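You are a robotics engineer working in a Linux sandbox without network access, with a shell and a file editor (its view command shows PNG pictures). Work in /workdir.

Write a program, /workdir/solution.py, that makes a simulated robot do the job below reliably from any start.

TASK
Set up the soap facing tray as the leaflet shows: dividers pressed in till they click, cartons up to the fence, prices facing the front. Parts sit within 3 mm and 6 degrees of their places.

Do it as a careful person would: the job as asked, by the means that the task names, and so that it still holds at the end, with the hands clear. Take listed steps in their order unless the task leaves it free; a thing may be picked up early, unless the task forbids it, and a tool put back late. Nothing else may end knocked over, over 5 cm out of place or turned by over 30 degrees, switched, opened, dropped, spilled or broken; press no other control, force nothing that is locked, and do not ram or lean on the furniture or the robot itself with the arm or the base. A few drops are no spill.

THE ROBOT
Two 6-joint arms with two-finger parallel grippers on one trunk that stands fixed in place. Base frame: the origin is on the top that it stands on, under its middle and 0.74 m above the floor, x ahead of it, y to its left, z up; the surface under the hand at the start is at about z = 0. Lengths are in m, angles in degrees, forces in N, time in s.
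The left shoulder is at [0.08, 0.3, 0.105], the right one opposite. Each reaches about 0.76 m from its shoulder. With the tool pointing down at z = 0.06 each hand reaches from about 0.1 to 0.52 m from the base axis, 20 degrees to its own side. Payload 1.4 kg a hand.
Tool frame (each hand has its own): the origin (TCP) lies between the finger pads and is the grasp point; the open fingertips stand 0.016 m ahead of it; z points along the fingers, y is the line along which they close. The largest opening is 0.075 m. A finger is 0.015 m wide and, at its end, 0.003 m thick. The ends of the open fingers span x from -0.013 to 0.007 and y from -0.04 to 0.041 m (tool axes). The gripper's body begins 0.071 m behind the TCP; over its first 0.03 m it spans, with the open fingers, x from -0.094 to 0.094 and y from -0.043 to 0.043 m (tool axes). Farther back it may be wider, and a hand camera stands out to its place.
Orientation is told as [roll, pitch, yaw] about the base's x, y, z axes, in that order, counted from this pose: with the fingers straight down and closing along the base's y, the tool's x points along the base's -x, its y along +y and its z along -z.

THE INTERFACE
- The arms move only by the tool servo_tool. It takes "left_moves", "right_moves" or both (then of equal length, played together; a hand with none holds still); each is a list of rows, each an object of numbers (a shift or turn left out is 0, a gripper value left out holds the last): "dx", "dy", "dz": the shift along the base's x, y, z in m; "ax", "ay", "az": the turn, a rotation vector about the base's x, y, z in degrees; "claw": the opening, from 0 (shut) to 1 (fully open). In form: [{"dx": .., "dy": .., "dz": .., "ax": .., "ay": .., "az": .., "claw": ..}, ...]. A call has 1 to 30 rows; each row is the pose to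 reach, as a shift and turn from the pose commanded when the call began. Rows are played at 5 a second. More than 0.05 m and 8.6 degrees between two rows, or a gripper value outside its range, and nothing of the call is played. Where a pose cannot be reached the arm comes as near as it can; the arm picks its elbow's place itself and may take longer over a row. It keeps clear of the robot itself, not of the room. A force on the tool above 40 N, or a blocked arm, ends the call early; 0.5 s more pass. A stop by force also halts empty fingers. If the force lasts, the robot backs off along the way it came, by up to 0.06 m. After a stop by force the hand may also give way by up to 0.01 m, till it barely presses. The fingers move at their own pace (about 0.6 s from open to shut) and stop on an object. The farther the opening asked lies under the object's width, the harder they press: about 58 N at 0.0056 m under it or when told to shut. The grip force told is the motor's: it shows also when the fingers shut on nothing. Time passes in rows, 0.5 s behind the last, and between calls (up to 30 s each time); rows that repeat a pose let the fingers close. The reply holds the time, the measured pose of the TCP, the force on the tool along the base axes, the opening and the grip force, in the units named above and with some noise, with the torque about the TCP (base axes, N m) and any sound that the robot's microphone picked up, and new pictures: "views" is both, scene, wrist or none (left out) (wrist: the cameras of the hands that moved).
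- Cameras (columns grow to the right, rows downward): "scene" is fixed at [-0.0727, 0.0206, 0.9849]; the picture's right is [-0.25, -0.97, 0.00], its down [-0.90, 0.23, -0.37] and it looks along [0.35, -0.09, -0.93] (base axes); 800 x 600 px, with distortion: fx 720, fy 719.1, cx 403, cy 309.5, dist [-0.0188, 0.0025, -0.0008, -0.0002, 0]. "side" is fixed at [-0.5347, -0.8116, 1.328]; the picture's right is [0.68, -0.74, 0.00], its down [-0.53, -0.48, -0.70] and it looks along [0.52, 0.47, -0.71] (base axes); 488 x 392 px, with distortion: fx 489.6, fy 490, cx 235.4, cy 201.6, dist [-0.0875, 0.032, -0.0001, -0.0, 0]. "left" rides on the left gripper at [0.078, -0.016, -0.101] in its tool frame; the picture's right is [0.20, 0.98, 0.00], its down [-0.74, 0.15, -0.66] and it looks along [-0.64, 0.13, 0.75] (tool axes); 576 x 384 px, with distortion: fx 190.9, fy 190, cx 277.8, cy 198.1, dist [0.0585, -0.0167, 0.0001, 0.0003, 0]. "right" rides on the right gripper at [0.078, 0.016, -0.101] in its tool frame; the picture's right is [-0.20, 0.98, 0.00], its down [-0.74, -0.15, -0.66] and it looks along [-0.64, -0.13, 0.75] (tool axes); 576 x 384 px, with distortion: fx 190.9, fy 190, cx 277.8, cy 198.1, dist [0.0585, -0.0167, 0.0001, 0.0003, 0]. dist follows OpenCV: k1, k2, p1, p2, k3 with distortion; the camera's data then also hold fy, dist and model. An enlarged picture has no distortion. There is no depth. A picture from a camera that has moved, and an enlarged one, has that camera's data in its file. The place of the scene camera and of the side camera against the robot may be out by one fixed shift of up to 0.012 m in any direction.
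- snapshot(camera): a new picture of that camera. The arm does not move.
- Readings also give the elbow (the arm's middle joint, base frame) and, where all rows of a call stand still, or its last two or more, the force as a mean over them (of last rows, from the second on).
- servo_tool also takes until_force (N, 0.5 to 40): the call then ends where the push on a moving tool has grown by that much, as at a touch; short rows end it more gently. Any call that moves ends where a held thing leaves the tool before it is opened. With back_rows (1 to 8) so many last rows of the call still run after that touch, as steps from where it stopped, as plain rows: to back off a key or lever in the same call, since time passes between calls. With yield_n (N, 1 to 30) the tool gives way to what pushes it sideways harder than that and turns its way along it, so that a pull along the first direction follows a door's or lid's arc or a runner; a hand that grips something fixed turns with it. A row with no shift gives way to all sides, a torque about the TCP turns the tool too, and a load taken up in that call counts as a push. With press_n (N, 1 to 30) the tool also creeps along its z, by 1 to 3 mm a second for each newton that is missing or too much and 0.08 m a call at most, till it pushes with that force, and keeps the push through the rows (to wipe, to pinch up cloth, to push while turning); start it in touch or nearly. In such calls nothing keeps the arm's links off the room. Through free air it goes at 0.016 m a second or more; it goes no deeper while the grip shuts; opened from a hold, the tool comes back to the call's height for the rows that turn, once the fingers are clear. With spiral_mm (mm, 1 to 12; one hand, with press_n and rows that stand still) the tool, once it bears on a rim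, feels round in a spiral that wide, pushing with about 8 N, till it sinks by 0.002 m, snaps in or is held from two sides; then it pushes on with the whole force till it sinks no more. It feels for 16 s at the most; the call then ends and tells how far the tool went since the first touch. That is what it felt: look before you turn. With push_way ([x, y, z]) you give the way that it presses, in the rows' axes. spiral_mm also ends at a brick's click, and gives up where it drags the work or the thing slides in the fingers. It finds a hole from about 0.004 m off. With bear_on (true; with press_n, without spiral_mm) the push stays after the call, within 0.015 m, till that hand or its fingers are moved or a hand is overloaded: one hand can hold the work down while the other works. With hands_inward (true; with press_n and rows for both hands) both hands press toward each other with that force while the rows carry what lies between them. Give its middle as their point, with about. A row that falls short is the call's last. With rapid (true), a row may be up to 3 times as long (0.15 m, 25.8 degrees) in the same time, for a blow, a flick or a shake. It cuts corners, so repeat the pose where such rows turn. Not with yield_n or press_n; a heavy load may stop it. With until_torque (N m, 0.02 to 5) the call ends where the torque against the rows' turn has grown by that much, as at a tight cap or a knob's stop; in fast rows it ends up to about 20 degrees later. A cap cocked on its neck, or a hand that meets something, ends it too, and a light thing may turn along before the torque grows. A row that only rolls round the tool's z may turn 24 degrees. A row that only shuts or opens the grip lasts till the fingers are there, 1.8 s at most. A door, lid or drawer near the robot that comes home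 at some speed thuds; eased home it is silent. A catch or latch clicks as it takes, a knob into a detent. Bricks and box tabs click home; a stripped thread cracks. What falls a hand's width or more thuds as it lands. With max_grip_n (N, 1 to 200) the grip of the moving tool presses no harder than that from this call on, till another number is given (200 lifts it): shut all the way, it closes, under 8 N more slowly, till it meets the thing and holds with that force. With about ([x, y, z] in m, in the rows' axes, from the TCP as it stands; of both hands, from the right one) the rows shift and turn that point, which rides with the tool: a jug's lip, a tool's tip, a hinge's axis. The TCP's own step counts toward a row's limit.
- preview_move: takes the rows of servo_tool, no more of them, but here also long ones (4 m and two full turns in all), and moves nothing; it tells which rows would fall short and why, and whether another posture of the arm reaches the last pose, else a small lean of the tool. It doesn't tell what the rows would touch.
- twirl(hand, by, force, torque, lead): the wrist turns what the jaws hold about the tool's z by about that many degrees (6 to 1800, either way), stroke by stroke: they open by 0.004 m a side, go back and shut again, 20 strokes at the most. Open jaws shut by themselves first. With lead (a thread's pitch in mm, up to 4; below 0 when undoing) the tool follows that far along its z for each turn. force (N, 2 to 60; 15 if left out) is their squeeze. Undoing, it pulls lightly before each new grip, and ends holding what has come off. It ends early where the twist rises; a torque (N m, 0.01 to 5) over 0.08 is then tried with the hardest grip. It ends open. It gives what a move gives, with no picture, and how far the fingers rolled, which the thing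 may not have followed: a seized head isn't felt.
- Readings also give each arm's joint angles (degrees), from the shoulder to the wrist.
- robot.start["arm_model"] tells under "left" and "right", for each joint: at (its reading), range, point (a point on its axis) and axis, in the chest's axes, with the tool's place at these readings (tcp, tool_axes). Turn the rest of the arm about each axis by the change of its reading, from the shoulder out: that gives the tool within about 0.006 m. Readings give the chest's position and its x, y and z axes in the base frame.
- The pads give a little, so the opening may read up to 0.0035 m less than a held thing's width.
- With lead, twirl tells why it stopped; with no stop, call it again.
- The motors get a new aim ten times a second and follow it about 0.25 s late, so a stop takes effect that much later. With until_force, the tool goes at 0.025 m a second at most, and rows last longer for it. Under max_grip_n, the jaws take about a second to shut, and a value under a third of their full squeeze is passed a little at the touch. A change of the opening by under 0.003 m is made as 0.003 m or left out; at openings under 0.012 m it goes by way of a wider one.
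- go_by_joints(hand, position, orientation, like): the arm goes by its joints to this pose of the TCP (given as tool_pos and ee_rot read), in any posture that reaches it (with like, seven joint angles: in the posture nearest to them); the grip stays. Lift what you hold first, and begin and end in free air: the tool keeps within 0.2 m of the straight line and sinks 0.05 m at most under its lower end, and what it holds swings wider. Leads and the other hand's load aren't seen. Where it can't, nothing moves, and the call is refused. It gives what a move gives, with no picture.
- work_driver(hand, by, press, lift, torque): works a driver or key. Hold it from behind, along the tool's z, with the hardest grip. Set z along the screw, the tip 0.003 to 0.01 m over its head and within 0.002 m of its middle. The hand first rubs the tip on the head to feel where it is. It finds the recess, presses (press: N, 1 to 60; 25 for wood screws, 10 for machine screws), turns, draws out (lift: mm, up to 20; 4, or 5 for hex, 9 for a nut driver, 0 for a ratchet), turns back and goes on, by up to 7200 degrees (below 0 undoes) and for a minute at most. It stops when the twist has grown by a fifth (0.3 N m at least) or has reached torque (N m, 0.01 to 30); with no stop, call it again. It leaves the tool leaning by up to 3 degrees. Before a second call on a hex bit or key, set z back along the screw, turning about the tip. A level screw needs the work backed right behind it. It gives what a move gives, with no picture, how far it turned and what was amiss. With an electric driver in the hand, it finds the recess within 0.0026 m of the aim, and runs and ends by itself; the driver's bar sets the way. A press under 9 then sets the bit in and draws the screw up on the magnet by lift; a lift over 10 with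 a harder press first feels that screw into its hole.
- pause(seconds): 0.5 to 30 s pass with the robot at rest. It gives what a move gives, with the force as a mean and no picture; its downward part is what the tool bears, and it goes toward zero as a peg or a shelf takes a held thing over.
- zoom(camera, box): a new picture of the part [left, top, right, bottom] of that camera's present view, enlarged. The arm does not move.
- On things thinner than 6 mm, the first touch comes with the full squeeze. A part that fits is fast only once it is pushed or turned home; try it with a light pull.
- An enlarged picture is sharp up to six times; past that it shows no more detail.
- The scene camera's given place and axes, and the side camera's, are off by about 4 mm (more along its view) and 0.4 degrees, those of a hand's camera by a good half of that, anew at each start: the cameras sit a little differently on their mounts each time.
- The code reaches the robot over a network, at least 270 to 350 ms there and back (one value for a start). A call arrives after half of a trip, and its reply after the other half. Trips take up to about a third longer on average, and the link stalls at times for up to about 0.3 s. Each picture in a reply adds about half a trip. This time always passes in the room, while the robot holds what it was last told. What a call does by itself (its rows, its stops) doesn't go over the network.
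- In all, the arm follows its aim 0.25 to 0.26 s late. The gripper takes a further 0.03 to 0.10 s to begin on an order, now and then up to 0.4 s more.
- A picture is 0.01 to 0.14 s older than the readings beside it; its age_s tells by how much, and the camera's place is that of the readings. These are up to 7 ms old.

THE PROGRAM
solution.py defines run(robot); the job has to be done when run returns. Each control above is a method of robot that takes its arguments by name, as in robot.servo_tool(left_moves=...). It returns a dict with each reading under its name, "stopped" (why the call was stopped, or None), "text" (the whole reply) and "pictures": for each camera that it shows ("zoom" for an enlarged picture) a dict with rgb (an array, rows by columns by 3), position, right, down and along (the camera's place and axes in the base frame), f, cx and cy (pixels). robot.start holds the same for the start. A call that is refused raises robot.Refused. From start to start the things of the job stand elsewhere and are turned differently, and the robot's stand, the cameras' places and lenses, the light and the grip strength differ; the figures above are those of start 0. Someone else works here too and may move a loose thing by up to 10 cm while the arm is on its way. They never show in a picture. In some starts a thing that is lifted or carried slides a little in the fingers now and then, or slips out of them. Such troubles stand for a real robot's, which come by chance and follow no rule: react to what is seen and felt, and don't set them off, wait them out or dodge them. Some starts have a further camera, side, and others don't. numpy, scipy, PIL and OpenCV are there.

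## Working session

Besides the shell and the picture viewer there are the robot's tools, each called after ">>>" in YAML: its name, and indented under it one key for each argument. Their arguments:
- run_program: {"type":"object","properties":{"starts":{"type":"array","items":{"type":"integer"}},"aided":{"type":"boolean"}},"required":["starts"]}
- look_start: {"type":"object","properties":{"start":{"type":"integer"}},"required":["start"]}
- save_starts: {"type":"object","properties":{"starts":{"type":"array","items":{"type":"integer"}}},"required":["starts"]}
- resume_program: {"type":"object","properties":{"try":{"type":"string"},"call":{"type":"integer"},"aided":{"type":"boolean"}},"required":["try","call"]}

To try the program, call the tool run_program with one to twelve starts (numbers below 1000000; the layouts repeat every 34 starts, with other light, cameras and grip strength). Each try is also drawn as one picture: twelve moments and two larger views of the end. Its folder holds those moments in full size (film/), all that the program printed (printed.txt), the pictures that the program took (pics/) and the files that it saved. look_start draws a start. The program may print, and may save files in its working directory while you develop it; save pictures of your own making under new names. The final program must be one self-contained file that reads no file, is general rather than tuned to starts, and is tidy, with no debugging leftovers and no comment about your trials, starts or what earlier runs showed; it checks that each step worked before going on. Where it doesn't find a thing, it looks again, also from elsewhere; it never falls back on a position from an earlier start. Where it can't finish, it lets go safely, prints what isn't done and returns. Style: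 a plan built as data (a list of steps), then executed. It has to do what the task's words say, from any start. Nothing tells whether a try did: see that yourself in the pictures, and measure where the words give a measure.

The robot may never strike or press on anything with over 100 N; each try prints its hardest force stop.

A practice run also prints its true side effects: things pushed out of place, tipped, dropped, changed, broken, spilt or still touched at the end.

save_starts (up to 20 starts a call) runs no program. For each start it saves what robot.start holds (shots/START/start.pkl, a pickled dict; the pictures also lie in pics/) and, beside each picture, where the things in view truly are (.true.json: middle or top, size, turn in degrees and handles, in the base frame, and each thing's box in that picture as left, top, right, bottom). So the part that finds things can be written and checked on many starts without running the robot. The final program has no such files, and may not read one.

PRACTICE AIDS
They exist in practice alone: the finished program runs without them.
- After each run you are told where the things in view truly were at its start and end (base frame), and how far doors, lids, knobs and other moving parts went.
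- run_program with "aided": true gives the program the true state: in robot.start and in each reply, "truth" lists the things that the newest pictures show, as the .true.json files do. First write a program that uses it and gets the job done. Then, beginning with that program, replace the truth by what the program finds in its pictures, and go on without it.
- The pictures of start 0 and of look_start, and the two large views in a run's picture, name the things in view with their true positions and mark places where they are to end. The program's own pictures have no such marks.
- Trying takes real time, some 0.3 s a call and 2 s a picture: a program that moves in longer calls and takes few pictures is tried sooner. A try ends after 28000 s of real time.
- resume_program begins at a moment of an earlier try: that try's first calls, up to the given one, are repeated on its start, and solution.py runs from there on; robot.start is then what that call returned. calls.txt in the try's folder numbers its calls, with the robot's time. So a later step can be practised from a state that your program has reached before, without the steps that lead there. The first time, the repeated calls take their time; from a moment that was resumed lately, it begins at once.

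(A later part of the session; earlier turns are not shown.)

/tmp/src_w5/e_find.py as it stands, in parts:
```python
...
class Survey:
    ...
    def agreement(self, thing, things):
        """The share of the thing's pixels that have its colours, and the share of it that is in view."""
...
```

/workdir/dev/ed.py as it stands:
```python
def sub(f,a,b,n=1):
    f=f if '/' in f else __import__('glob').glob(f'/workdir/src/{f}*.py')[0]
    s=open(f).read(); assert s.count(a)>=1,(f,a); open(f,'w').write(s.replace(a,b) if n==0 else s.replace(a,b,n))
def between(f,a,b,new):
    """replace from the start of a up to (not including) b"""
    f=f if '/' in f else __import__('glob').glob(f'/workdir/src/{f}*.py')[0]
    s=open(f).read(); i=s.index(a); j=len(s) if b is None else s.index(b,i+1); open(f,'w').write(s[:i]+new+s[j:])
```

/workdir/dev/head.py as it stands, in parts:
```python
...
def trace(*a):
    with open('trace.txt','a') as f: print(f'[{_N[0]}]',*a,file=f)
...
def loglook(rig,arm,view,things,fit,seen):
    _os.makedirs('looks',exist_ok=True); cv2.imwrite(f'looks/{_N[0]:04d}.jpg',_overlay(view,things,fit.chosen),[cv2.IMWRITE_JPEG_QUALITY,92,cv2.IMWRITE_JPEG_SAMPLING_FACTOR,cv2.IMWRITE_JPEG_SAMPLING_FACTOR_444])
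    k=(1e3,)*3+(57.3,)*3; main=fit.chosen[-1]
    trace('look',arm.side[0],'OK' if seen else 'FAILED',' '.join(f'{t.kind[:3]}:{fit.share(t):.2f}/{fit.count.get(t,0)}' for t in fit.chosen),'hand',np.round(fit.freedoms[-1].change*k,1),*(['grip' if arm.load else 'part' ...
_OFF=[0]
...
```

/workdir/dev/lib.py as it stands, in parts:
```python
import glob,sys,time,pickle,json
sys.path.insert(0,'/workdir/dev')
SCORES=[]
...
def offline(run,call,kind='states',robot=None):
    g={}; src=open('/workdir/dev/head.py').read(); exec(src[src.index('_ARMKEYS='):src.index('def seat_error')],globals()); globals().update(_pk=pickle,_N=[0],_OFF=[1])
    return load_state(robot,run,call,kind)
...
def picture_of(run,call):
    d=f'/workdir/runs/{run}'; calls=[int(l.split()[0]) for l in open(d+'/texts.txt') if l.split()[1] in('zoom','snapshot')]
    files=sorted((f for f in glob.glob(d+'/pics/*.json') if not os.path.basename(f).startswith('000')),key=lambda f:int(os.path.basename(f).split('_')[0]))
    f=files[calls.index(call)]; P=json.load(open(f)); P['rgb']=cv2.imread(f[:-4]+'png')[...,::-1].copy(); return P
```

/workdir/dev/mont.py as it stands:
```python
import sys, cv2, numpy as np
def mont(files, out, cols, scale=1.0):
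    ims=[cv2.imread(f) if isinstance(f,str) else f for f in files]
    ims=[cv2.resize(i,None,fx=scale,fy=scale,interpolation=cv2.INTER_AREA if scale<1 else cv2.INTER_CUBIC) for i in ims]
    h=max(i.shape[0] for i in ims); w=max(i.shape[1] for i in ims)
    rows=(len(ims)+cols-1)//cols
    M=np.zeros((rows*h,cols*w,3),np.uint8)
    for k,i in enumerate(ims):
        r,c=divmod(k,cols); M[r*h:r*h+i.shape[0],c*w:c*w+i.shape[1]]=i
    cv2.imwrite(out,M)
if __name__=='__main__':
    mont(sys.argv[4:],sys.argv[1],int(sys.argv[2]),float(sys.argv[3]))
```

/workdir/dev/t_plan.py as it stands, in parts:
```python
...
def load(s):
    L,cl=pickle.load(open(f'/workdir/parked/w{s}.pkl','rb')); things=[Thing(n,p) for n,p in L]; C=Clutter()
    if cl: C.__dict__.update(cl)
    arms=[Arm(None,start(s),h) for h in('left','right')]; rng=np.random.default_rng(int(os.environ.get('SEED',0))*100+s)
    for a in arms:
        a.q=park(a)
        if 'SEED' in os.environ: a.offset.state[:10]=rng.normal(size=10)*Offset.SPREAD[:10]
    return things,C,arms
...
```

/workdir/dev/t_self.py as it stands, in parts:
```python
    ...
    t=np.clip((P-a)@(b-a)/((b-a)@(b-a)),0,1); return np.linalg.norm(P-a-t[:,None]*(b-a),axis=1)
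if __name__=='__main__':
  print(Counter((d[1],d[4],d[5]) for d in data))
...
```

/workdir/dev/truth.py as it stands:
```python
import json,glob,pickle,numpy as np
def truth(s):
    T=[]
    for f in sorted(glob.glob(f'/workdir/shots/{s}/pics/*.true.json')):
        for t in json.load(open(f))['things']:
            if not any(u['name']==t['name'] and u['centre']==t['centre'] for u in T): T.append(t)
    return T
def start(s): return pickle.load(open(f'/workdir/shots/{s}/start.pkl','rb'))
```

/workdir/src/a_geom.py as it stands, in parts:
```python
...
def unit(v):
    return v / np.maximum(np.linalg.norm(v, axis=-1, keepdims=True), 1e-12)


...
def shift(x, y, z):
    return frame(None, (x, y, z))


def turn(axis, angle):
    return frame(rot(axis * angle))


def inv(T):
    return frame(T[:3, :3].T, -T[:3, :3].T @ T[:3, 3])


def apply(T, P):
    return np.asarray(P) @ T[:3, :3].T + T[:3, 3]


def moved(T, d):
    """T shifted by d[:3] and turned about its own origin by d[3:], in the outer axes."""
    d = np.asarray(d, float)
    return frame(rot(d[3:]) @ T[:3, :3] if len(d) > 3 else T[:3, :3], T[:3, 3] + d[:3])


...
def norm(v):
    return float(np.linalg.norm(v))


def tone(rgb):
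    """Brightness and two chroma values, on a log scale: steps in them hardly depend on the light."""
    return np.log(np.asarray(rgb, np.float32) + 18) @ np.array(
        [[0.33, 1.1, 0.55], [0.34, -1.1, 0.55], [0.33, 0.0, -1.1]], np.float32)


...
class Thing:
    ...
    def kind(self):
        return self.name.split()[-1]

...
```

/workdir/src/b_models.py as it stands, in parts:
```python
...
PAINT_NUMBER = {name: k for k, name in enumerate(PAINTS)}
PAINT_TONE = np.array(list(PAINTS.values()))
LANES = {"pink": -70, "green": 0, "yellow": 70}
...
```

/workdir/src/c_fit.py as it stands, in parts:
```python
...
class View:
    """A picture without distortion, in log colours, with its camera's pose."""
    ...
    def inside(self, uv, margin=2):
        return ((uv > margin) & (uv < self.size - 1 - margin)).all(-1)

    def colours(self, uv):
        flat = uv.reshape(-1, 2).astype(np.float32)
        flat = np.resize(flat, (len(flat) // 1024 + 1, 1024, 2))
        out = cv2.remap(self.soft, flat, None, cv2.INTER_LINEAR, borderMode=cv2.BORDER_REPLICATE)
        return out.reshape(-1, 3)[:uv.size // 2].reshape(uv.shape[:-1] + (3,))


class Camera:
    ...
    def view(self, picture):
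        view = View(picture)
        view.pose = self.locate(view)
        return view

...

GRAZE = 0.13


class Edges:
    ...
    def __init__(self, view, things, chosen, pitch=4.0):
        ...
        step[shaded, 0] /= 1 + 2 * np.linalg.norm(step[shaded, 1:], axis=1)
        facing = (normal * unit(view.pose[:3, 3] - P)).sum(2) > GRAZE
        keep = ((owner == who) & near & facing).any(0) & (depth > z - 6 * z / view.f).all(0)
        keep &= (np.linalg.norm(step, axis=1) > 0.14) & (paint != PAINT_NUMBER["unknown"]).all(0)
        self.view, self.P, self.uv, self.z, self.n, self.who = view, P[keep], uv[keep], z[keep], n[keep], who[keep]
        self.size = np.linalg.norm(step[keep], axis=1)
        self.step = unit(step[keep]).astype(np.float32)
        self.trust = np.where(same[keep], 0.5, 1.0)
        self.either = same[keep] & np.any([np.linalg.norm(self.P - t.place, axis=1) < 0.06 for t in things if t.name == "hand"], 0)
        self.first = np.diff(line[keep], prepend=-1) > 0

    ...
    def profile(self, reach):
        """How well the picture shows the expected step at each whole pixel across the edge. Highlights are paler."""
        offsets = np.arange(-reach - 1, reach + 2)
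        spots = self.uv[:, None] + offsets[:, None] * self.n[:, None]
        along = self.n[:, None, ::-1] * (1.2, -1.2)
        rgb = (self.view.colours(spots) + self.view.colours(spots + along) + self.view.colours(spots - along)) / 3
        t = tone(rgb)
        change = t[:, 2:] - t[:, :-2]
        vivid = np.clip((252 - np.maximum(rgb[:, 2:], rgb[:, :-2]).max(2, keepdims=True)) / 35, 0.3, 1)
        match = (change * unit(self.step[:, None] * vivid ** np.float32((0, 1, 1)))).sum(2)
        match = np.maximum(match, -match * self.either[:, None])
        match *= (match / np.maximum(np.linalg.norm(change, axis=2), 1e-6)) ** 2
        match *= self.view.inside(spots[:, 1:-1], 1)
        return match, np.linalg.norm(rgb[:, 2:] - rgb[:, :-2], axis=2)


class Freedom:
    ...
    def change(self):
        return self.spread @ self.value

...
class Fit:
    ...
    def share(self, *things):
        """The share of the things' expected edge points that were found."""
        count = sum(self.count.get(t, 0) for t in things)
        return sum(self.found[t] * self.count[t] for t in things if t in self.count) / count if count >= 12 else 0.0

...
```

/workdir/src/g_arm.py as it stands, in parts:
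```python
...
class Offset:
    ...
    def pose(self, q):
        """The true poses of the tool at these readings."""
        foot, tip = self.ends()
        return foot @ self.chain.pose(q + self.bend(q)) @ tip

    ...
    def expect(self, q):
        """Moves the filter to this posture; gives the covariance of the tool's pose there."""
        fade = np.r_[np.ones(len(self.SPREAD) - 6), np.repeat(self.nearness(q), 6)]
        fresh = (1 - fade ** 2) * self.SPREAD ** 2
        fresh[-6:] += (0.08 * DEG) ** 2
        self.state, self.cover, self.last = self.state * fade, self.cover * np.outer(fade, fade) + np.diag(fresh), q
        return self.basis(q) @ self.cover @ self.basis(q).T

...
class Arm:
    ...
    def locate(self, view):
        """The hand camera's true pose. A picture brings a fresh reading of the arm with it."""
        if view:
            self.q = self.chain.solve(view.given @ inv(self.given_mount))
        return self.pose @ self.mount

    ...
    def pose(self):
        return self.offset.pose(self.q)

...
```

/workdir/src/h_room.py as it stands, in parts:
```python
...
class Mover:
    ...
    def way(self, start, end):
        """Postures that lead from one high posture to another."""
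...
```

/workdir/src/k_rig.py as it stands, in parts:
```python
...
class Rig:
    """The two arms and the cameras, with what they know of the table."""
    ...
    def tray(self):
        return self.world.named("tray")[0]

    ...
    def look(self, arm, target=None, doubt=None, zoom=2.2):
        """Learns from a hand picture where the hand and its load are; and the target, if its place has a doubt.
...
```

View /workdir/v/a.png

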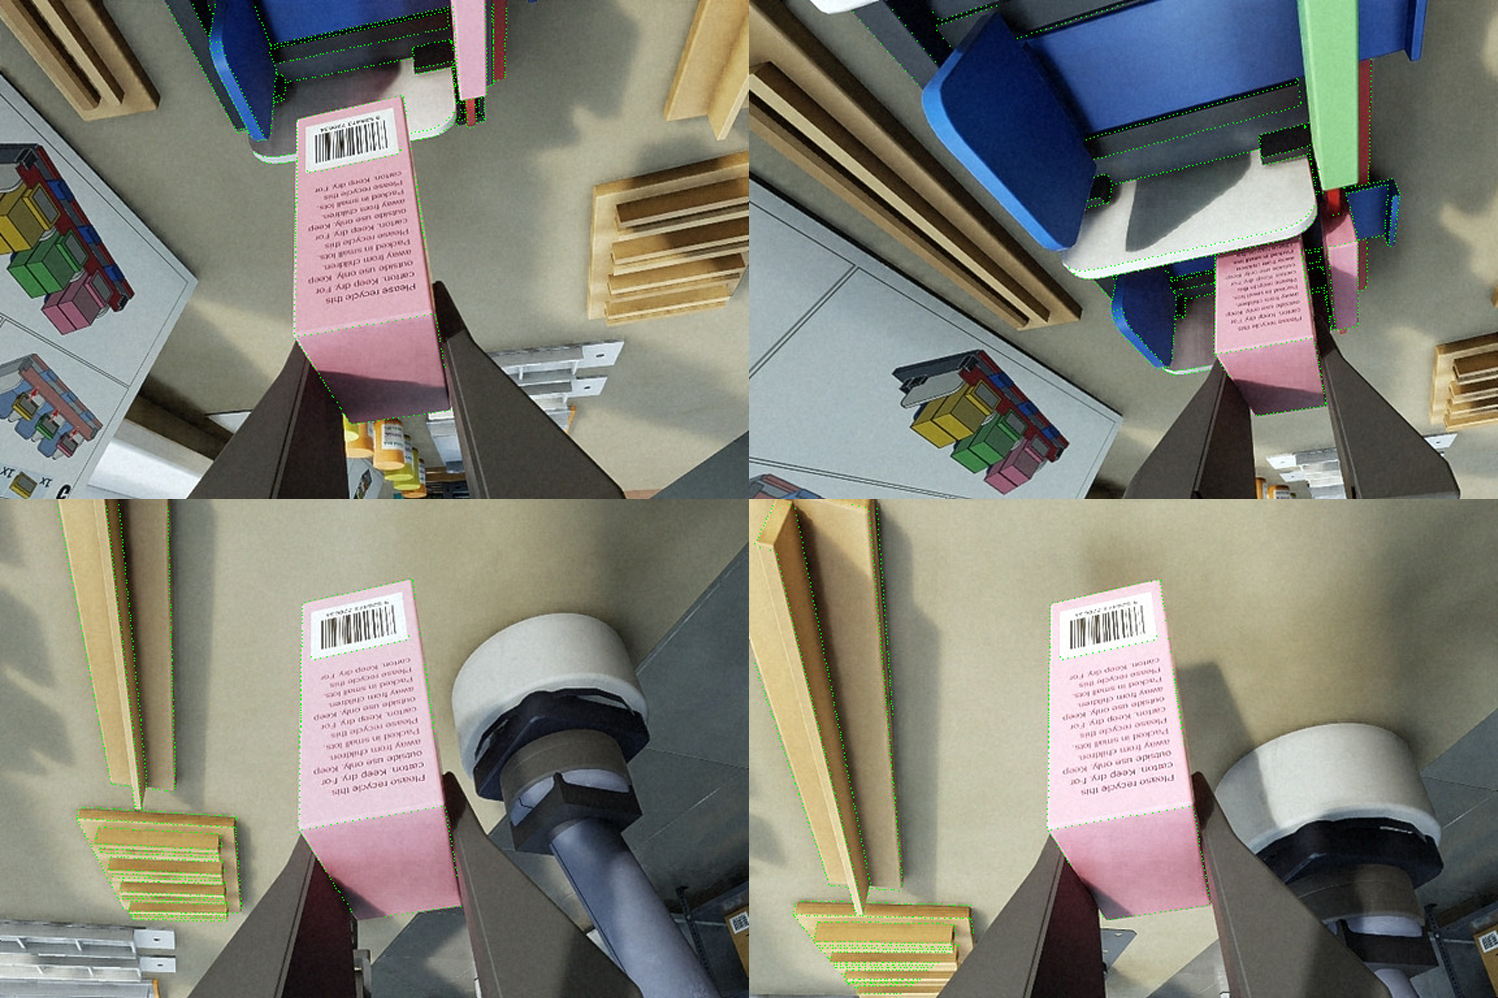

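```bash
cd /workdir; cat dev/fake.py; cat dev/t_slid.py; grep -n "def tone" -A12 src/a_geom.py src/e_find.py | head -30; ls runs/024_start13/cases | wc -l; du -sh runs; df -h /workdir | tail -1
```

```text
"""Offline stand-in for the scene camera, from the saved tiles."""
from lib import *
def dec(p): return {**p,'rgb':cv2.imdecode(p['rgb'],1)}
class FakeCam:
    def __init__(s,n):
        D=s.D=pickle.load(open(f'/workdir/parked/{n}.pkl','rb')); s.scene=dec(D['scene']); s.zooms=0
        s.start={**D['start'],'pictures':{c:dec(p) for c,p in D['start']['pictures'].items()}}
        v=View(s.scene); s.k=k=3.2; s.big=cv2.resize(v.rgb,None,fx=k,fy=k,interpolation=cv2.INTER_CUBIC); s.f=v.f*k; s.c=(v.c+.5)*k-.5
        for p in D['tiles']:
            t=View(dec(p)); r=s.f/t.f; M=np.array([[r,0,s.c[0]-r*t.c[0]],[0,r,s.c[1]-r*t.c[1]]])
            w=cv2.warpAffine(t.rgb,M,s.big.shape[1::-1],flags=cv2.INTER_CUBIC); m=np.zeros(t.rgb.shape[:2],np.uint8); m[20:-20,20:-20]=1
            m=cv2.warpAffine(m,M,s.big.shape[1::-1],flags=cv2.INTER_NEAREST)>0; s.big[m]=w[m]
    def snapshot(s,camera): return {'pictures':{'scene':s.scene},'stopped':None}
    def zoom(s,camera,box):
        s.zooms+=1; l,t,r,b=box; z=800/(r-l); p={k:v for k,v in s.scene.items() if k not in('dist','fy')}
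        p['f']=s.scene['f']*z; p['cx']=(s.scene['cx']+.5-l)*z-.5; p['cy']=(s.scene['cy']+.5-t)*z-.5; q=p['f']/s.f
        p['rgb']=cv2.warpAffine(s.big,np.array([[q,0,p['cx']-q*s.c[0]],[0,q,p['cy']-q*s.c[1]]]),(800,int((b-t)*z)),flags=cv2.INTER_CUBIC)
        return {'pictures':{'zoom':p},'stopped':None}
class Replay(FakeCam):
    """the scene snapshot of a run at a call, with the zooms that followed it"""
    class Refused(Exception): pass
    def __init__(s,run,call):
        L={int(l.split()[0]):l for l in open(f'/workdir/runs/{run}/texts.txt')}
        call=min(k for k in L if k>=call and 'snapshot' in L[k][:20]); s.scene=picture_of(run,call); s.zooms=0
        v=View(s.scene); s.k=k=3.5; s.big=cv2.resize(v.rgb,None,fx=k,fy=k,interpolation=cv2.INTER_CUBIC); s.f=v.f*k; s.c=(v.c+.5)*k-.5
        while ' zoom ' in L.get(call+1,'') and 'scene' in L[call+1][:60]:
            call+=1; t=View(picture_of(run,call)); r=s.f/t.f; M=np.array([[r,0,s.c[0]-r*t.c[0]],[0,r,s.c[1]-r*t.c[1]]])
            w=cv2.warpAffine(t.rgb,M,s.big.shape[1::-1],flags=cv2.INTER_CUBIC); m=np.zeros(t.rgb.shape[:2],np.uint8); m[10:-10,10:-10]=1
            m=cv2.warpAffine(m,M,s.big.shape[1::-1],flags=cv2.INTER_NEAREST)>0; s.big[m]=w[m]
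    def snapshot(s,camera): return {**FakeCam.snapshot(s,camera),'text':''}
    def zoom(s,camera,box): return {**FakeCam.zoom(s,camera,box),'text':''}
"""each SLID event again, without the slide"""
from fake import *
import re
for d in sorted(glob.glob('/workdir/runs/01[5-9]*')+glob.glob('/workdir/runs/02[1-9]*')):
    run=os.path.basename(d); L=open(d+'/trace.txt').read().split('\n')
    for i,l in enumerate(L):
        if not l.endswith('SLID'): continue
        call=int(l[1:].split(']')[0]); nxt=[x for x in L[i:i+4] if ' look ' in x][0]
        m=re.findall(r'true \[(.*?)\] tilt (\d+)',nxt)
        if not m or not os.path.exists(f'{d}/cases/{call}.pkl'): print(run,call,'no data'); continue
        true=np.array(m[0][0].split(),float); row=[]
        for slide in (0,1):
            J=offline(run,call,'cases',robot=Replay); arm=J.arms[J.S['arm']]
            arm.offset.expect(arm.q); V=View(picture_of(run,call)); V.pose=arm.locate(V); arm.camera.close_up=lambda *a,**k: V
            got=[]
            if not slide: J.check_grip=lambda arm,view,things,hand,share: got.append(share) or 1
            else: cg=J.check_grip; J.check_grip=lambda *a: got.append(cg(*a)) or got[0]
            J.look(arm,None if J.S['target'] is None else J.world.things[J.S['target']],J.S['doubt'],J.S['zoom']); p=arm.load
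            row.append(f'{got[0]:.2f} {np.round(apply(inv(J.tray.pose),p.place)*1000-true,1)} tilt {np.arccos(abs(p.pose[2,2]))/DEG:.0f}')
        print(run,call,p.kind,'z',true[2],'tilt',m[0][1],'|',*row,sep=' ')
src/a_geom.py:85:def tone(rgb):
src/a_geom.py-86-    """Brightness and two chroma values, on a log scale: steps in them hardly depend on the light."""
src/a_geom.py-87-    return np.log(np.asarray(rgb, np.float32) + 18) @ np.array(
src/a_geom.py-88-        [[0.33, 1.1, 0.55], [0.34, -1.1, 0.55], [0.33, 0.0, -1.1]], np.float32)
src/a_geom.py-89-
src/a_geom.py-90-
src/a_geom.py-91-# ---------------------------------------------------------------- shapes
src/a_geom.py-92-
src/a_geom.py-93-class Solid:
src/a_geom.py-94-    """A convex piece of a thing, from its corners in mm."""
src/a_geom.py-95-
src/a_geom.py-96-    def __init__(self, corners, paint, sharp=True):
src/a_geom.py-97-        corners = np.asarray(corners, float) * MM
790
4.3G	runs
/dev/vda        252G  6.5G   75G   8% /
```

```bash
cd /workdir; cat > dev/t_look.py <<'EOF'
"""replays looks: t_look.py 'run call call ...' -> v/a.png with found (green) and missed (red) edge points"""
from fake import *
import lib
def replay(run,call,disturb=None,keep=None):
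    J=offline(run,call,'cases',robot=Replay); arm=J.arms[J.S['arm']]
    arm.offset.expect(arm.q); V=View(picture_of(run,call)); V.pose=arm.locate(V); arm.camera.close_up=lambda *a,**k: V
    target=None if J.S['target'] is None else J.world.things[J.S['target']]
    if disturb: disturb(J,arm,target)
    got={}
    def loglook(rig,arm,view,things,fit,seen): got.update(view=view,things=things,fit=fit,seen=seen)
    lib.loglook=loglook; Rig.look.__globals__['loglook']=loglook
    J.look(arm,target,J.S['doubt'],J.S['zoom']); return J,arm,target,got
if __name__=='__main__':
    run,*calls=sys.argv[1].split(); ims=[]
    for c in calls:
        J,arm,target,g=replay(run,int(c)); fit=g['fit']; e=fit.edges[0]; im=cv2.resize(g['view'].rgb[...,::-1],None,fx=1.3,fy=1.3)
        for u,n in zip(e.uv,fit.near): cv2.circle(im,tuple(np.rint(u*1.3).astype(int).tolist()),1,(0,255,0) if n>.2 else (0,0,255),-1)
        ims.append(im); print(c,g['seen'],' '.join(f'{t.kind[:3]}:{fit.share(t):.2f}' for t in fit.chosen))
    mont(ims,'/workdir/v/a.png',2)
EOF
cd dev; export OMP_NUM_THREADS=1; python t_look.py '024_start13 618 658 664 674' x
```

```text
618 False sle:0.92 tic:0.75 div:0.69 div:0.84 tra:0.65 car:0.29
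658 False rai:0.59 rac:0.65 car:0.24
664 True rai:0.39 car:0.42
674 True car:0.58
```

View /workdir/v/a.png

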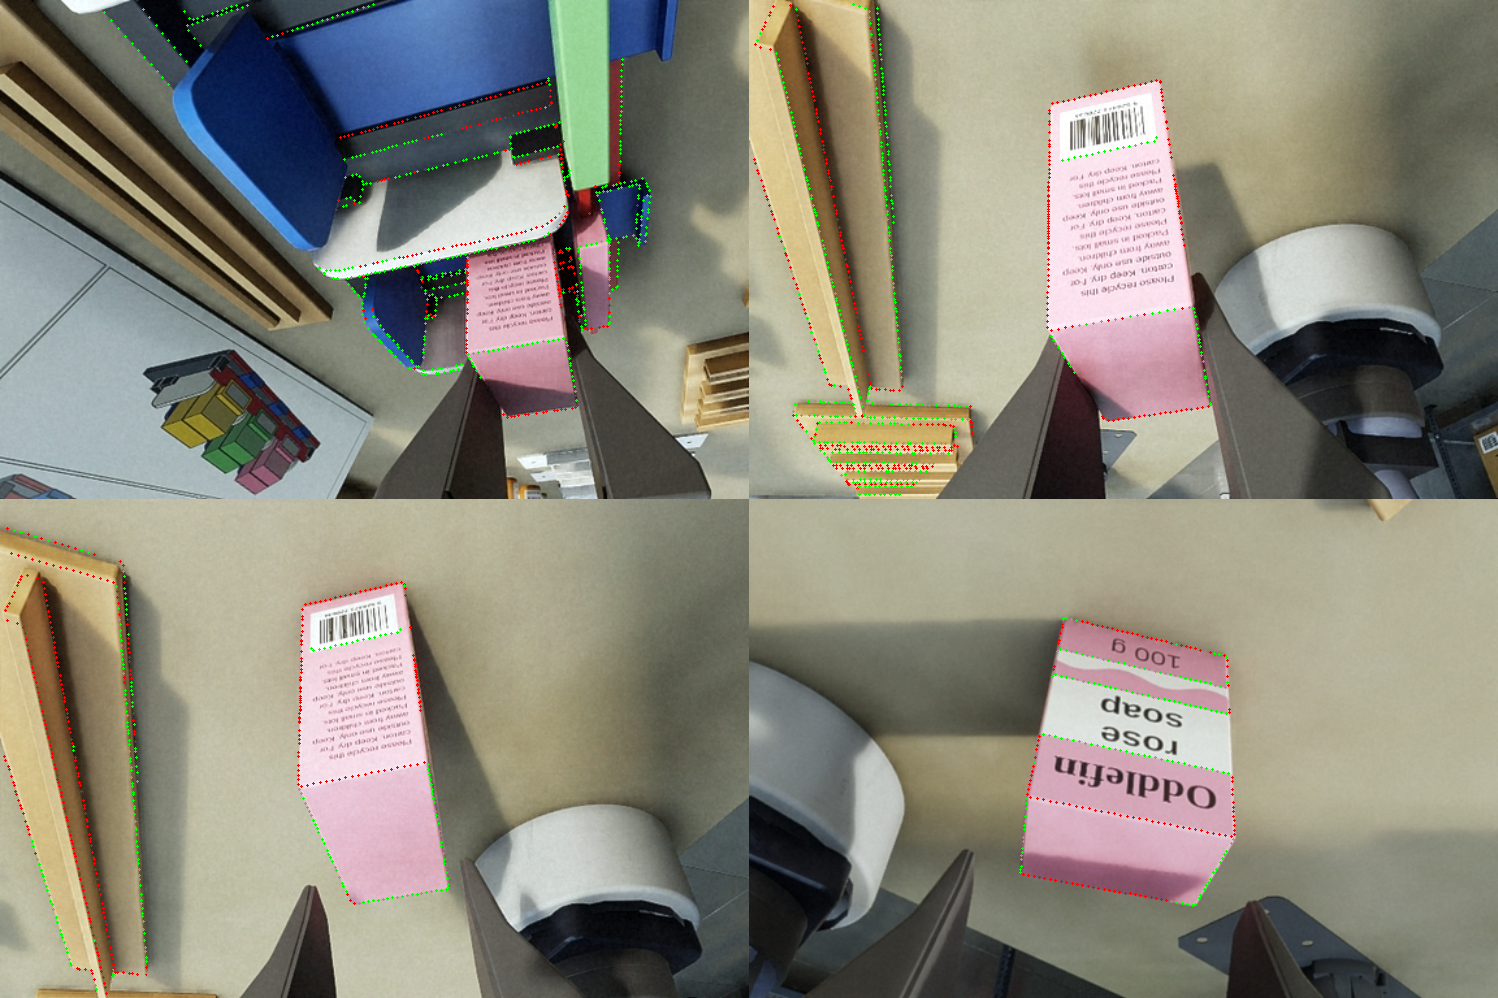

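```bash
cd /workdir; cp src/c_fit.py /tmp/c_fit_old.py; cat > /tmp/p3.py <<'EOF'
import sys; sys.path.insert(0,'/workdir/dev')
from ed import *
sub('c_','''        self.either = same[keep] & np.any([np.linalg.norm(self.P - t.place, axis=1) < 0.06 for t in things if t.name == "hand"], 0)
''','''        from_hand = np.min([np.linalg.norm(self.P - t.place, axis=1) for t in things if t.name == "hand"] + [np.ones(len(self.P))], 0)
        self.either = same[keep] & (from_hand < 0.06)
        hue = (PAINT_TONE[paint[0], 0, 1:] - PAINT_TONE[paint[1], 0, 1:])[keep]
        self.hue = unit(hue).astype(np.float32) * ((from_hand < 0.2) & (np.linalg.norm(hue, axis=1) > 0.15))[:, None]
        if MODE[0] < 2: self.hue *= np.isin(paint, [PAINT_NUMBER[p] for p in LANES]).any(0)[keep][:, None] * MODE[0]  #DBG
''')
sub('c_','''        match *= self.view.inside(spots[:, 1:-1], 1)
''','''        hue = (change[..., 1:] * self.hue[:, None]).sum(2)
        match = np.maximum(match, MODE[1] * hue ** 3 / np.maximum((change[..., 1:] ** 2).sum(2), 1e-6))
        match *= self.view.inside(spots[:, 1:-1], 1)
''')
sub('c_','GRAZE = 0.13\n','GRAZE = 0.13\nMODE = [1, 0.6]  #DBG\n')
EOF
python /tmp/p3.py; cat > dev/t_looks.py <<'EOF'
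"""regression over stored looks: t_looks.py part nparts"""
from t_look import *
import re,collections
part,parts=int(sys.argv[1]),int(sys.argv[2]); rng=np.random.default_rng(1); C=[]
for d in sorted(glob.glob('/workdir/runs/02[2-4]*')):
    run=os.path.basename(d)
    for l in open(d+'/trace.txt'):
        m=re.match(r'\[(\d+)\] look . (\w+).* (\w+):([\d.]+)/\d+ hand.*(grip|part).* true \[(.*?)\] tilt',l)
        if m and os.path.exists(f'{d}/cases/{m[1]}.pkl') and (float(m[4])<.5 or rng.random()<.25): C.append((run,int(m[1]),m[3],m[5],np.array(m[6].split(),float)))
R=[]
for run,call,kind,how,true in C[part::parts]:
    row=[]
    for mode in eval(sys.argv[3]):
        MODE[:]=mode
        J,arm,target,g=replay(run,call); p=arm.load if how=='grip' else target
        if p is None or p.kind[:3]!=kind: break
        def far(J,arm,target):
            d=shift(*(np.array([1,-1,0])*.018)); 
            if how=='grip': arm.grip=arm.first_grip=arm.grip@moved(np.eye(4),(0.012,0.008,0.01,0,.5,0)); J.check_grip=lambda *a:a[-1]
            else: target.pose=d@target.pose@turn(Z,.6)
        s=g['fit'].share(p); e=apply(inv(J.tray.pose),p.place)*1000-true
        J2,arm2,t2,g2=replay(run,call,far); p2=arm2.load if how=='grip' else t2
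        row.append((s,*e,g2['fit'].share(p2) if norm(p2.place-p.place)>.004 else np.nan))
    else: R.append((run,call,kind,how,np.array(row)))
pickle.dump(R,open(f'/tmp/looks{part}.pkl','wb')); print(len(R),'of',len(C))
EOF
cd dev; export OMP_NUM_THREADS=1; python t_look.py '024_start13 618 658 664 674' x;  time (python t_looks.py 0 2 '[(0,.6),(1,.6),(2,.6)]' & python t_looks.py 1 2 '[(0,.6),(1,.6),(2,.6)]'; wait)
```

```text
618 True sle:0.91 tic:0.91 div:0.69 div:0.84 tra:0.65 car:0.49
658 False rai:0.59 rac:0.65 car:0.34
664 True rai:0.43 car:0.58
674 True car:0.90
97 of 194
97 of 194
real	1m41.516s
user	3m12.643s
sys	0m3.931s
```

```bash
cd /workdir/dev; cat > t_looks2.py <<'EOF'
import pickle,numpy as np,collections
np.set_printoptions(precision=2,suppress=True,linewidth=200)
R=sum((pickle.load(open(f'/tmp/looks{k}.pkl','rb')) for k in(0,1)),[]); G=collections.defaultdict(list)
for run,call,kind,how,row in R: G[kind,how].append(row)
for k,v in sorted(G.items()):
    v=np.array(v); print(k,len(v))
    for m in range(v.shape[1]):
        w=v[:,m]; f=w[:,4][~np.isnan(w[:,4])]
        print('   share',np.percentile(w[:,0],[0,10,50]),'err',np.sqrt(np.median(w[:,1:4]**2,0)),'rms',np.sqrt(np.mean(np.minimum(w[:,1:4]**2,16),0)),'false',len(f),np.percentile(f,[50,90,100]) if len(f) else '')
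EOF
python t_looks2.py; cat > /tmp/t2.py <<'EOF'
import sys; sys.path.insert(0,'/workdir/dev')
from t_look import *
for c in (658,618,664):
  J,arm,target,g=replay('024_start13',c); fit=g['fit']; e=fit.edges[0]; v=g['view']; p=arm.load or target
  mine=e.who==g['things'].index(p); L=np.cumsum(e.first)
  for l in np.unique(L[mine]):
    m=L==l
    if m.sum()>5:
      a,b=(tone(v.colours(e.uv[m]+s*2.5*e.n[m])) for s in (1,-1))
      print(c,m.sum(),np.round(e.uv[m].mean(0)),'found',round((fit.near[m]>.2).mean(),2),'meas',np.median(a-b,0),'exp',np.median(e.step[m]*e.size[m,None],0),'hue',np.median(e.hue[m],0),np.median(v.colours(e.uv[m]+2.5*e.n[m]),0).astype(int),np.median(v.colours(e.uv[m]-2.5*e.n[m]),0).astype(int))
EOF
python /tmp/t2.py
```

```text
('car', 'grip') 44
   share [0.24 0.33 0.74] err [0.69 0.76 0.8 ] rms [1.2  1.25 0.96] false 44 [0.11 0.17 0.29]
   share [0.34 0.45 0.83] err [0.5  0.71 0.52] rms [0.76 1.23 0.84] false 44 [0.11 0.17 0.29]
   share [0.34 0.45 0.83] err [0.5  0.74 0.5 ] rms [0.76 1.23 0.83] false 44 [0.11 0.17 0.29]
('car', 'part') 33
   share [0.27 0.7  0.86] err [0.81 1.52 0.1 ] rms [0.99 1.93 0.18] false 33 [0.06 0.1  0.18]
   share [0.23 0.87 0.96] err [0.84 1.53 0.06] rms [0.99 1.92 0.17] false 33 [0.07 0.11 0.19]
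   share [0.23 0.86 0.96] err [0.83 1.53 0.06] rms [0.99 1.92 0.17] false 33 [0.07 0.11 0.19]
('div', 'grip') 10
   share [0.71 0.72 0.81] err [0.43 0.93 0.48] rms [0.47 1.32 0.56] false 10 [0.05 0.11 0.18]
   share [0.71 0.72 0.81] err [0.43 0.93 0.48] rms [0.47 1.32 0.56] false 10 [0.05 0.11 0.18]
   share [0.71 0.72 0.81] err [0.43 0.94 0.48] rms [0.48 1.32 0.56] false 10 [0.05 0.11 0.18]
('div', 'part') 5
   share [0.65 0.66 0.79] err [1.83 1.91 0.08] rms [1.67 2.23 0.44] false 5 [0.07 0.11 0.12]
   share [0.65 0.66 0.79] err [1.83 1.91 0.08] rms [1.67 2.23 0.44] false 5 [0.07 0.11 0.12]
   share [0.65 0.65 0.82] err [1.86 2.09 0.07] rms [1.62 2.5  0.42] false 5 [0.09 0.13 0.14]
('fen', 'grip') 7
   share [0.79 0.81 0.96] err [1.85 0.99 0.78] rms [2.   1.13 0.78] false 7 [0.09 0.11 0.12]
   share [0.79 0.81 0.96] err [1.85 0.99 0.78] rms [2.   1.13 0.78] false 7 [0.09 0.11 0.12]
   share [0.77 0.8  0.96] err [1.85 0.97 0.75] rms [1.85 1.12 0.79] false 7 [0.09 0.11 0.12]
('fen', 'part') 4
   share [0.72 0.73 0.75] err [1.75 0.76 0.56] rms [1.7  0.86 0.56] false 4 [0.02 0.02 0.02]
   share [0.72 0.73 0.75] err [1.75 0.76 0.56] rms [1.7  0.86 0.56] false 4 [0.02 0.02 0.02]
   share [0.71 0.73 0.76] err [1.75 0.82 0.56] rms [1.7  0.85 0.56] false 4 [0.02 0.02 0.02]
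('sle', 'grip') 17
   share [0.64 0.69 0.77] err [0.43 0.55 1.07] rms [0.68 1.76 1.76] false 17 [0.47 0.57 0.59]
   share [0.64 0.69 0.77] err [0.43 0.55 1.07] rms [0.68 1.76 1.76] false 17 [0.47 0.56 0.58]
   share [0.62 0.75 0.82] err [0.51 0.56 0.87] rms [0.71 1.52 1.8 ] false 17 [0.45 0.57 0.6 ]
('sle', 'part') 11
   share [0.83 0.83 0.92] err [0.69 0.73 0.07] rms [1.   1.77 0.1 ] false 11 [0.05 0.08 0.1 ]
   share [0.82 0.83 0.92] err [0.69 0.73 0.07] rms [1.   1.77 0.1 ] false 11 [0.05 0.08 0.1 ]
   share [0.82 0.83 0.92] err [0.69 0.86 0.04] rms [0.98 1.79 0.1 ] false 11 [0.05 0.07 0.1 ]
('tic', 'grip') 39
   share [0.25 0.32 0.48] err [1.03 0.64 0.9 ] rms [1.62 1.57 1.27] false 39 [0.16 0.22 0.24]
   share [0.28 0.5  0.6 ] err [0.95 0.59 0.79] rms [1.52 1.35 1.07] false 39 [0.17 0.24 0.26]
   share [0.28 0.49 0.6 ] err [0.95 0.59 0.83] rms [1.52 1.34 1.07] false 39 [0.17 0.24 0.27]
('tic', 'part') 24
   share [0.49 0.5  0.79] err [0.69 0.83 0.42] rms [1.03 1.54 1.25] false 24 [0.08 0.21 0.26]
   share [0.51 0.52 0.84] err [0.7  1.06 0.23] rms [1.01 1.38 1.19] false 24 [0.08 0.22 0.26]
   share [0.51 0.52 0.84] err [0.71 1.06 0.24] rms [1.01 1.36 1.2 ] false 24 [0.08 0.23 0.25]
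658 20 [315. 318.] found 0.6 meas [-0.08  0.24 -0.07] exp [ 0.31  0.13 -0.13] hue [ 0.71 -0.71] [206 157 171] [202 200 180]
658 12 [346. 258.] found 0.75 meas [-0.64 -0.17  0.05] exp [-0.54  0.18  0.16] hue [0. 0.] [77 65 61] [179 123 137]
658 19 [327. 133.] found 0.21 meas [ 0.61  0.07 -0.16] exp [-0.14  0.31  0.07] hue [0.99 0.16] [246 212 220] [127 114  98]
658 20 [274.  70.] found 0.05 meas [-0.38 -0.06  0.2 ] exp [ 0.14 -0.31 -0.03] hue [-0.71  0.71] [170 160 131] [247 221 229]
658 20 [253. 290.] found 0.75 meas [ 0.55 -0.01 -0.1 ] exp [1.16 0.18 0.07] hue [0.93 0.36] [145  96 108] [65 31 36]
658 20 [285. 245.] found 0.55 meas [ 0.14 -0.11 -0.01] exp [-0.54  0.18  0.16] hue [0. 0.] [254 232 244] [231 190 208]
658 42 [231. 167.] found 0.0 meas [-0.21 -0.07  0.12] exp [ 0.14 -0.31 -0.03] hue [-0.71  0.71] [201 194 175] [251 228 237]
658 9 [330. 154.] found 0.0 meas [ 0.64  0.08 -0.14] exp [-0.14  0.31  0.07] hue [0.99 0.16] [243 208 216] [122 110  95]
658 14 [231. 164.] found 0.0 meas [-0.21 -0.07  0.12] exp [ 0.14 -0.31 -0.03] hue [-0.71  0.71] [202 196 176] [251 228 238]
658 16 [276. 115.] found 1.0 meas [ 0.06 -0.1  -0.  ] exp [ 0.14 -0.31 -0.07] hue [-0.99 -0.16] [254 254 254] [251 228 238]
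618 15 [416. 315.] found 0.8 meas [-0.65  0.23 -0.08] exp [ 0.31  0.13 -0.13] hue [ 0.71 -0.71] [80 64 71] [156 158 147]
618 14 [440. 286.] found 1.0 meas [-0.66 -0.12  0.06] exp [-0.54  0.18  0.16] hue [0. 0.] [77 62 59] [173 123 136]
618 12 [428. 214.] found 0.0 meas [ 1.39 -0.13 -0.14] exp [-0.14  0.31  0.07] hue [0.99 0.16] [227 180 192] [48 30 28]
618 7 [369. 289.] found 0.86 meas [ 0.86  0.11 -0.07] exp [1.16 0.18 0.07] hue [0.93 0.36] [199 142 157] [74 60 57]
618 20 [396. 266.] found 1.0 meas [ 0.14 -0.09 -0.  ] exp [-0.53  0.18  0.16] hue [0. 0.] [235 197 210] [210 162 180]
618 19 [358. 233.] found 0.11 meas [-0.84 -0.04  0.03] exp [ 0.1  -0.31 -0.07] hue [-0.99 -0.12] [71 67 74] [226 184 196]
618 9 [358. 212.] found 0.22 meas [-1.26 -0.08 -0.12] exp [ 0.03 -0.42 -0.29] hue [-0.88 -0.48] [34 36 45] [221 174 188]
664 20 [307. 306.] found 1.0 meas [ 0.1   0.19 -0.12] exp [ 0.31  0.13 -0.13] hue [ 0.71 -0.71] [222 182 197] [188 185 162]
664 25 [336. 251.] found 1.0 meas [-0.47 -0.16  0.09] exp [-0.54  0.18  0.16] hue [0. 0.] [125 116 107] [224 178 195]
664 17 [318. 127.] found 0.18 meas [ 0.79 -0.09 -0.23] exp [-0.14  0.31  0.07] hue [0.99 0.16] [245 217 226] [115  92  79]
664 20 [270.  73.] found 0.8 meas [-0.31 -0.12  0.16] exp [ 0.14 -0.31 -0.03] hue [-0.71  0.71] [160 144 119] [225 181 191]
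664 25 [249. 265.] found 0.96 meas [ 0.12  0.16 -0.12] exp [ 0.31  0.13 -0.13] hue [ 0.71 -0.71] [230 195 209] [193 192 169]
664 20 [278. 212.] found 0.0 meas [ 0.06 -0.04  0.  ] exp [-0.54  0.18  0.16] hue [0. 0.] [246 224 235] [236 206 221]
664 32 [230. 150.] found 0.19 meas [-0.27 -0.07  0.15] exp [ 0.14 -0.31 -0.03] hue [-0.71  0.71] [184 175 150] [243 218 226]
664 8 [319. 138.] found 0.0 meas [ 0.95 -0.1  -0.23] exp [-0.14  0.31  0.07] hue [0.99 0.16] [245 217 226] [97 74 63]
664 11 [230. 151.] found 0.0 meas [-0.28 -0.06  0.16] exp [ 0.14 -0.31 -0.03] hue [-0.71  0.71] [185 175 151] [244 220 228]
664 16 [272. 110.] found 1.0 meas [ 0.12 -0.15 -0.03] exp [ 0.14 -0.31 -0.07] hue [-0.99 -0.16] [250 253 253] [239 210 219]
```

```bash
cd /workdir; cp /tmp/c_fit_old.py src/c_fit.py; cat > /tmp/p3.py <<'EOF'
import sys; sys.path.insert(0,'/workdir/dev')
from ed import *
sub('c_','''        self.either = same[keep] & np.any([np.linalg.norm(self.P - t.place, axis=1) < 0.06 for t in things if t.name == "hand"], 0)
''','''        from_hand = np.min([np.linalg.norm(self.P - t.place, axis=1) for t in things if t.name == "hand"] + [np.ones(len(self.P))], 0)
        self.either = same[keep] & (from_hand < 0.06)
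        level = (PAINT_TONE[paint[0], 0] - PAINT_TONE[paint[1], 0])[keep].astype(np.float32) * (from_hand < 0.2)[:, None]
        if MODE[0] < 2: level *= np.isin(paint, [PAINT_NUMBER[p] for p in LANES]).any(0)[keep][:, None] * MODE[0]  #DBG
        self.sunlit, self.hue = unit(level), unit(level[:, 1:]) * (np.linalg.norm(level[:, 1:], axis=1) > 0.15)[:, None]
''')
between('c_','        vivid = np.clip(','        match *= self.view.inside','''        vivid = np.clip((252 - np.maximum(rgb[:, 2:], rgb[:, :-2]).max(2, keepdims=True)) / 35, 0.3, 1) ** np.float32((0, 1, 1))
        match = agreement(change, unit(self.step[:, None] * vivid))
        match = np.maximum(match, -match * self.either[:, None])
        if self.sunlit.any():
            match = np.max([match, MODE[2] * agreement(change, unit(self.sunlit[:, None] * vivid)), MODE[1] * agreement(change[..., 1:], self.hue[:, None])], 0)
''')
sub('c_','GRAZE = 0.13\n','''def agreement(change, way):
    """How far a change of tone goes a given way; much less if it also goes across."""
    return (change * way).sum(-1) ** 3 / np.maximum((change ** 2).sum(-1), 1e-6)


GRAZE = 0.13
MODE = [1, 0.6, 0.7]  #DBG
''')
sub('c_',"""    The lines on a face that is seen edge-on run together. In a hand's shadow, the step at a fold may go either way.\"\"\"""",
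"""    The lines on a face that is seen edge-on run together. Near a hand, a face may be in its shadow or in the sun:
    the step at a fold may go either way, and one between paints may be that of level faces, or only one of hue.\"\"\"""")
EOF
python /tmp/p3.py; grep -n "def unit" -A3 src/a_geom.py; cd dev; export OMP_NUM_THREADS=1; python t_look.py '024_start13 618 658 664 674' x; M='[(0,.6,.7),(1,.6,.7),(2,.6,.7)]'; (python t_looks.py 0 2 "$M" & python t_looks.py 1 2 "$M"; wait); python t_looks2.py
```

```text
17:def unit(v):
18-    return v / np.maximum(np.linalg.norm(v, axis=-1, keepdims=True), 1e-12)
19-
20-
618 True sle:0.92 tic:0.89 div:0.67 div:0.84 tra:0.65 car:0.61
658 True rai:0.59 rac:0.65 car:0.78
664 True rai:0.40 car:0.81
674 True car:0.93
97 of 194
97 of 194
('car', 'grip') 44
   share [0.24 0.33 0.74] err [0.69 0.76 0.8 ] rms [1.2  1.25 0.96] false 44 [0.11 0.17 0.29]
   share [0.37 0.57 0.83] err [0.45 0.61 0.51] rms [0.67 1.18 0.82] false 44 [0.12 0.18 0.27]
   share [0.43 0.56 0.85] err [0.54 0.74 0.64] rms [0.62 1.23 0.8 ] false 44 [0.13 0.18 0.25]
('car', 'part') 33
   share [0.27 0.7  0.86] err [0.81 1.52 0.1 ] rms [0.99 1.93 0.18] false 33 [0.06 0.1  0.18]
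   share [0.23 0.91 0.96] err [0.86 1.48 0.06] rms [0.99 1.92 0.16] false 33 [0.08 0.13 0.19]
   share [0.23 0.91 0.96] err [0.84 1.48 0.06] rms [0.99 1.92 0.15] false 33 [0.08 0.13 0.19]
('div', 'grip') 10
   share [0.71 0.72 0.81] err [0.43 0.93 0.48] rms [0.47 1.32 0.56] false 10 [0.05 0.11 0.18]
   share [0.71 0.72 0.81] err [0.43 0.94 0.44] rms [0.47 1.32 0.55] false 10 [0.05 0.11 0.18]
   share [0.71 0.83 0.88] err [0.38 0.95 0.42] rms [0.46 1.21 0.48] false 10 [0.09 0.16 0.22]
('div', 'part') 5
   share [0.65 0.66 0.79] err [1.83 1.91 0.08] rms [1.67 2.23 0.44] false 5 [0.07 0.11 0.12]
   share [0.65 0.66 0.79] err [1.83 1.91 0.08] rms [1.67 2.23 0.44] false 5 [0.07 0.11 0.12]
   share [0.66 0.66 0.81] err [1.78 2.16 0.07] rms [1.63 2.55 0.44] false 5 [0.11 0.15 0.16]
('fen', 'grip') 7
   share [0.79 0.81 0.96] err [1.85 0.99 0.78] rms [2.   1.13 0.78] false 7 [0.09 0.11 0.12]
   share [0.79 0.81 0.96] err [1.85 0.99 0.78] rms [2.   1.13 0.78] false 7 [0.09 0.11 0.12]
   share [0.77 0.8  0.95] err [1.86 0.96 0.8 ] rms [1.86 1.11 0.79] false 7 [0.09 0.11 0.11]
('fen', 'part') 4
   share [0.72 0.73 0.75] err [1.75 0.76 0.56] rms [1.7  0.86 0.56] false 4 [0.02 0.02 0.02]
   share [0.72 0.73 0.75] err [1.75 0.76 0.56] rms [1.7  0.86 0.56] false 4 [0.02 0.02 0.02]
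   share [0.7  0.71 0.76] err [1.72 0.82 0.56] rms [1.68 0.88 0.56] false 4 [0.01 0.02 0.02]
('sle', 'grip') 17
   share [0.64 0.69 0.77] err [0.43 0.55 1.07] rms [0.68 1.76 1.76] false 17 [0.47 0.57 0.59]
   share [0.63 0.69 0.77] err [0.43 0.55 1.07] rms [0.68 1.77 1.75] false 17 [0.46 0.56 0.58]
   share [0.62 0.76 0.83] err [0.52 0.49 0.86] rms [0.65 1.81 1.72] false 17 [0.43 0.57 0.6 ]
('sle', 'part') 11
   share [0.83 0.83 0.92] err [0.69 0.73 0.07] rms [1.   1.77 0.1 ] false 11 [0.05 0.08 0.1 ]
   share [0.82 0.83 0.92] err [0.69 0.73 0.07] rms [1.   1.77 0.1 ] false 11 [0.05 0.08 0.1 ]
   share [0.83 0.84 0.92] err [0.73 0.85 0.04] rms [0.99 1.79 0.09] false 11 [0.04 0.08 0.09]
('tic', 'grip') 39
   share [0.25 0.32 0.48] err [1.03 0.64 0.9 ] rms [1.62 1.57 1.27] false 39 [0.16 0.22 0.24]
   share [0.29 0.54 0.66] err [0.88 0.62 0.88] rms [1.49 1.57 1.07] false 39 [0.18 0.24 0.28]
   share [0.29 0.54 0.67] err [0.9  0.64 0.89] rms [1.47 1.53 1.07] false 39 [0.18 0.24 0.29]
('tic', 'part') 24
   share [0.49 0.5  0.79] err [0.69 0.83 0.42] rms [1.03 1.54 1.25] false 24 [0.08 0.21 0.26]
   share [0.52 0.54 0.84] err [0.69 1.04 0.25] rms [0.96 1.44 1.19] false 24 [0.09 0.25 0.35]
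   share [0.51 0.55 0.84] err [0.71 1.05 0.24] rms [0.97 1.41 1.18] false 24 [0.08 0.24 0.35]
```

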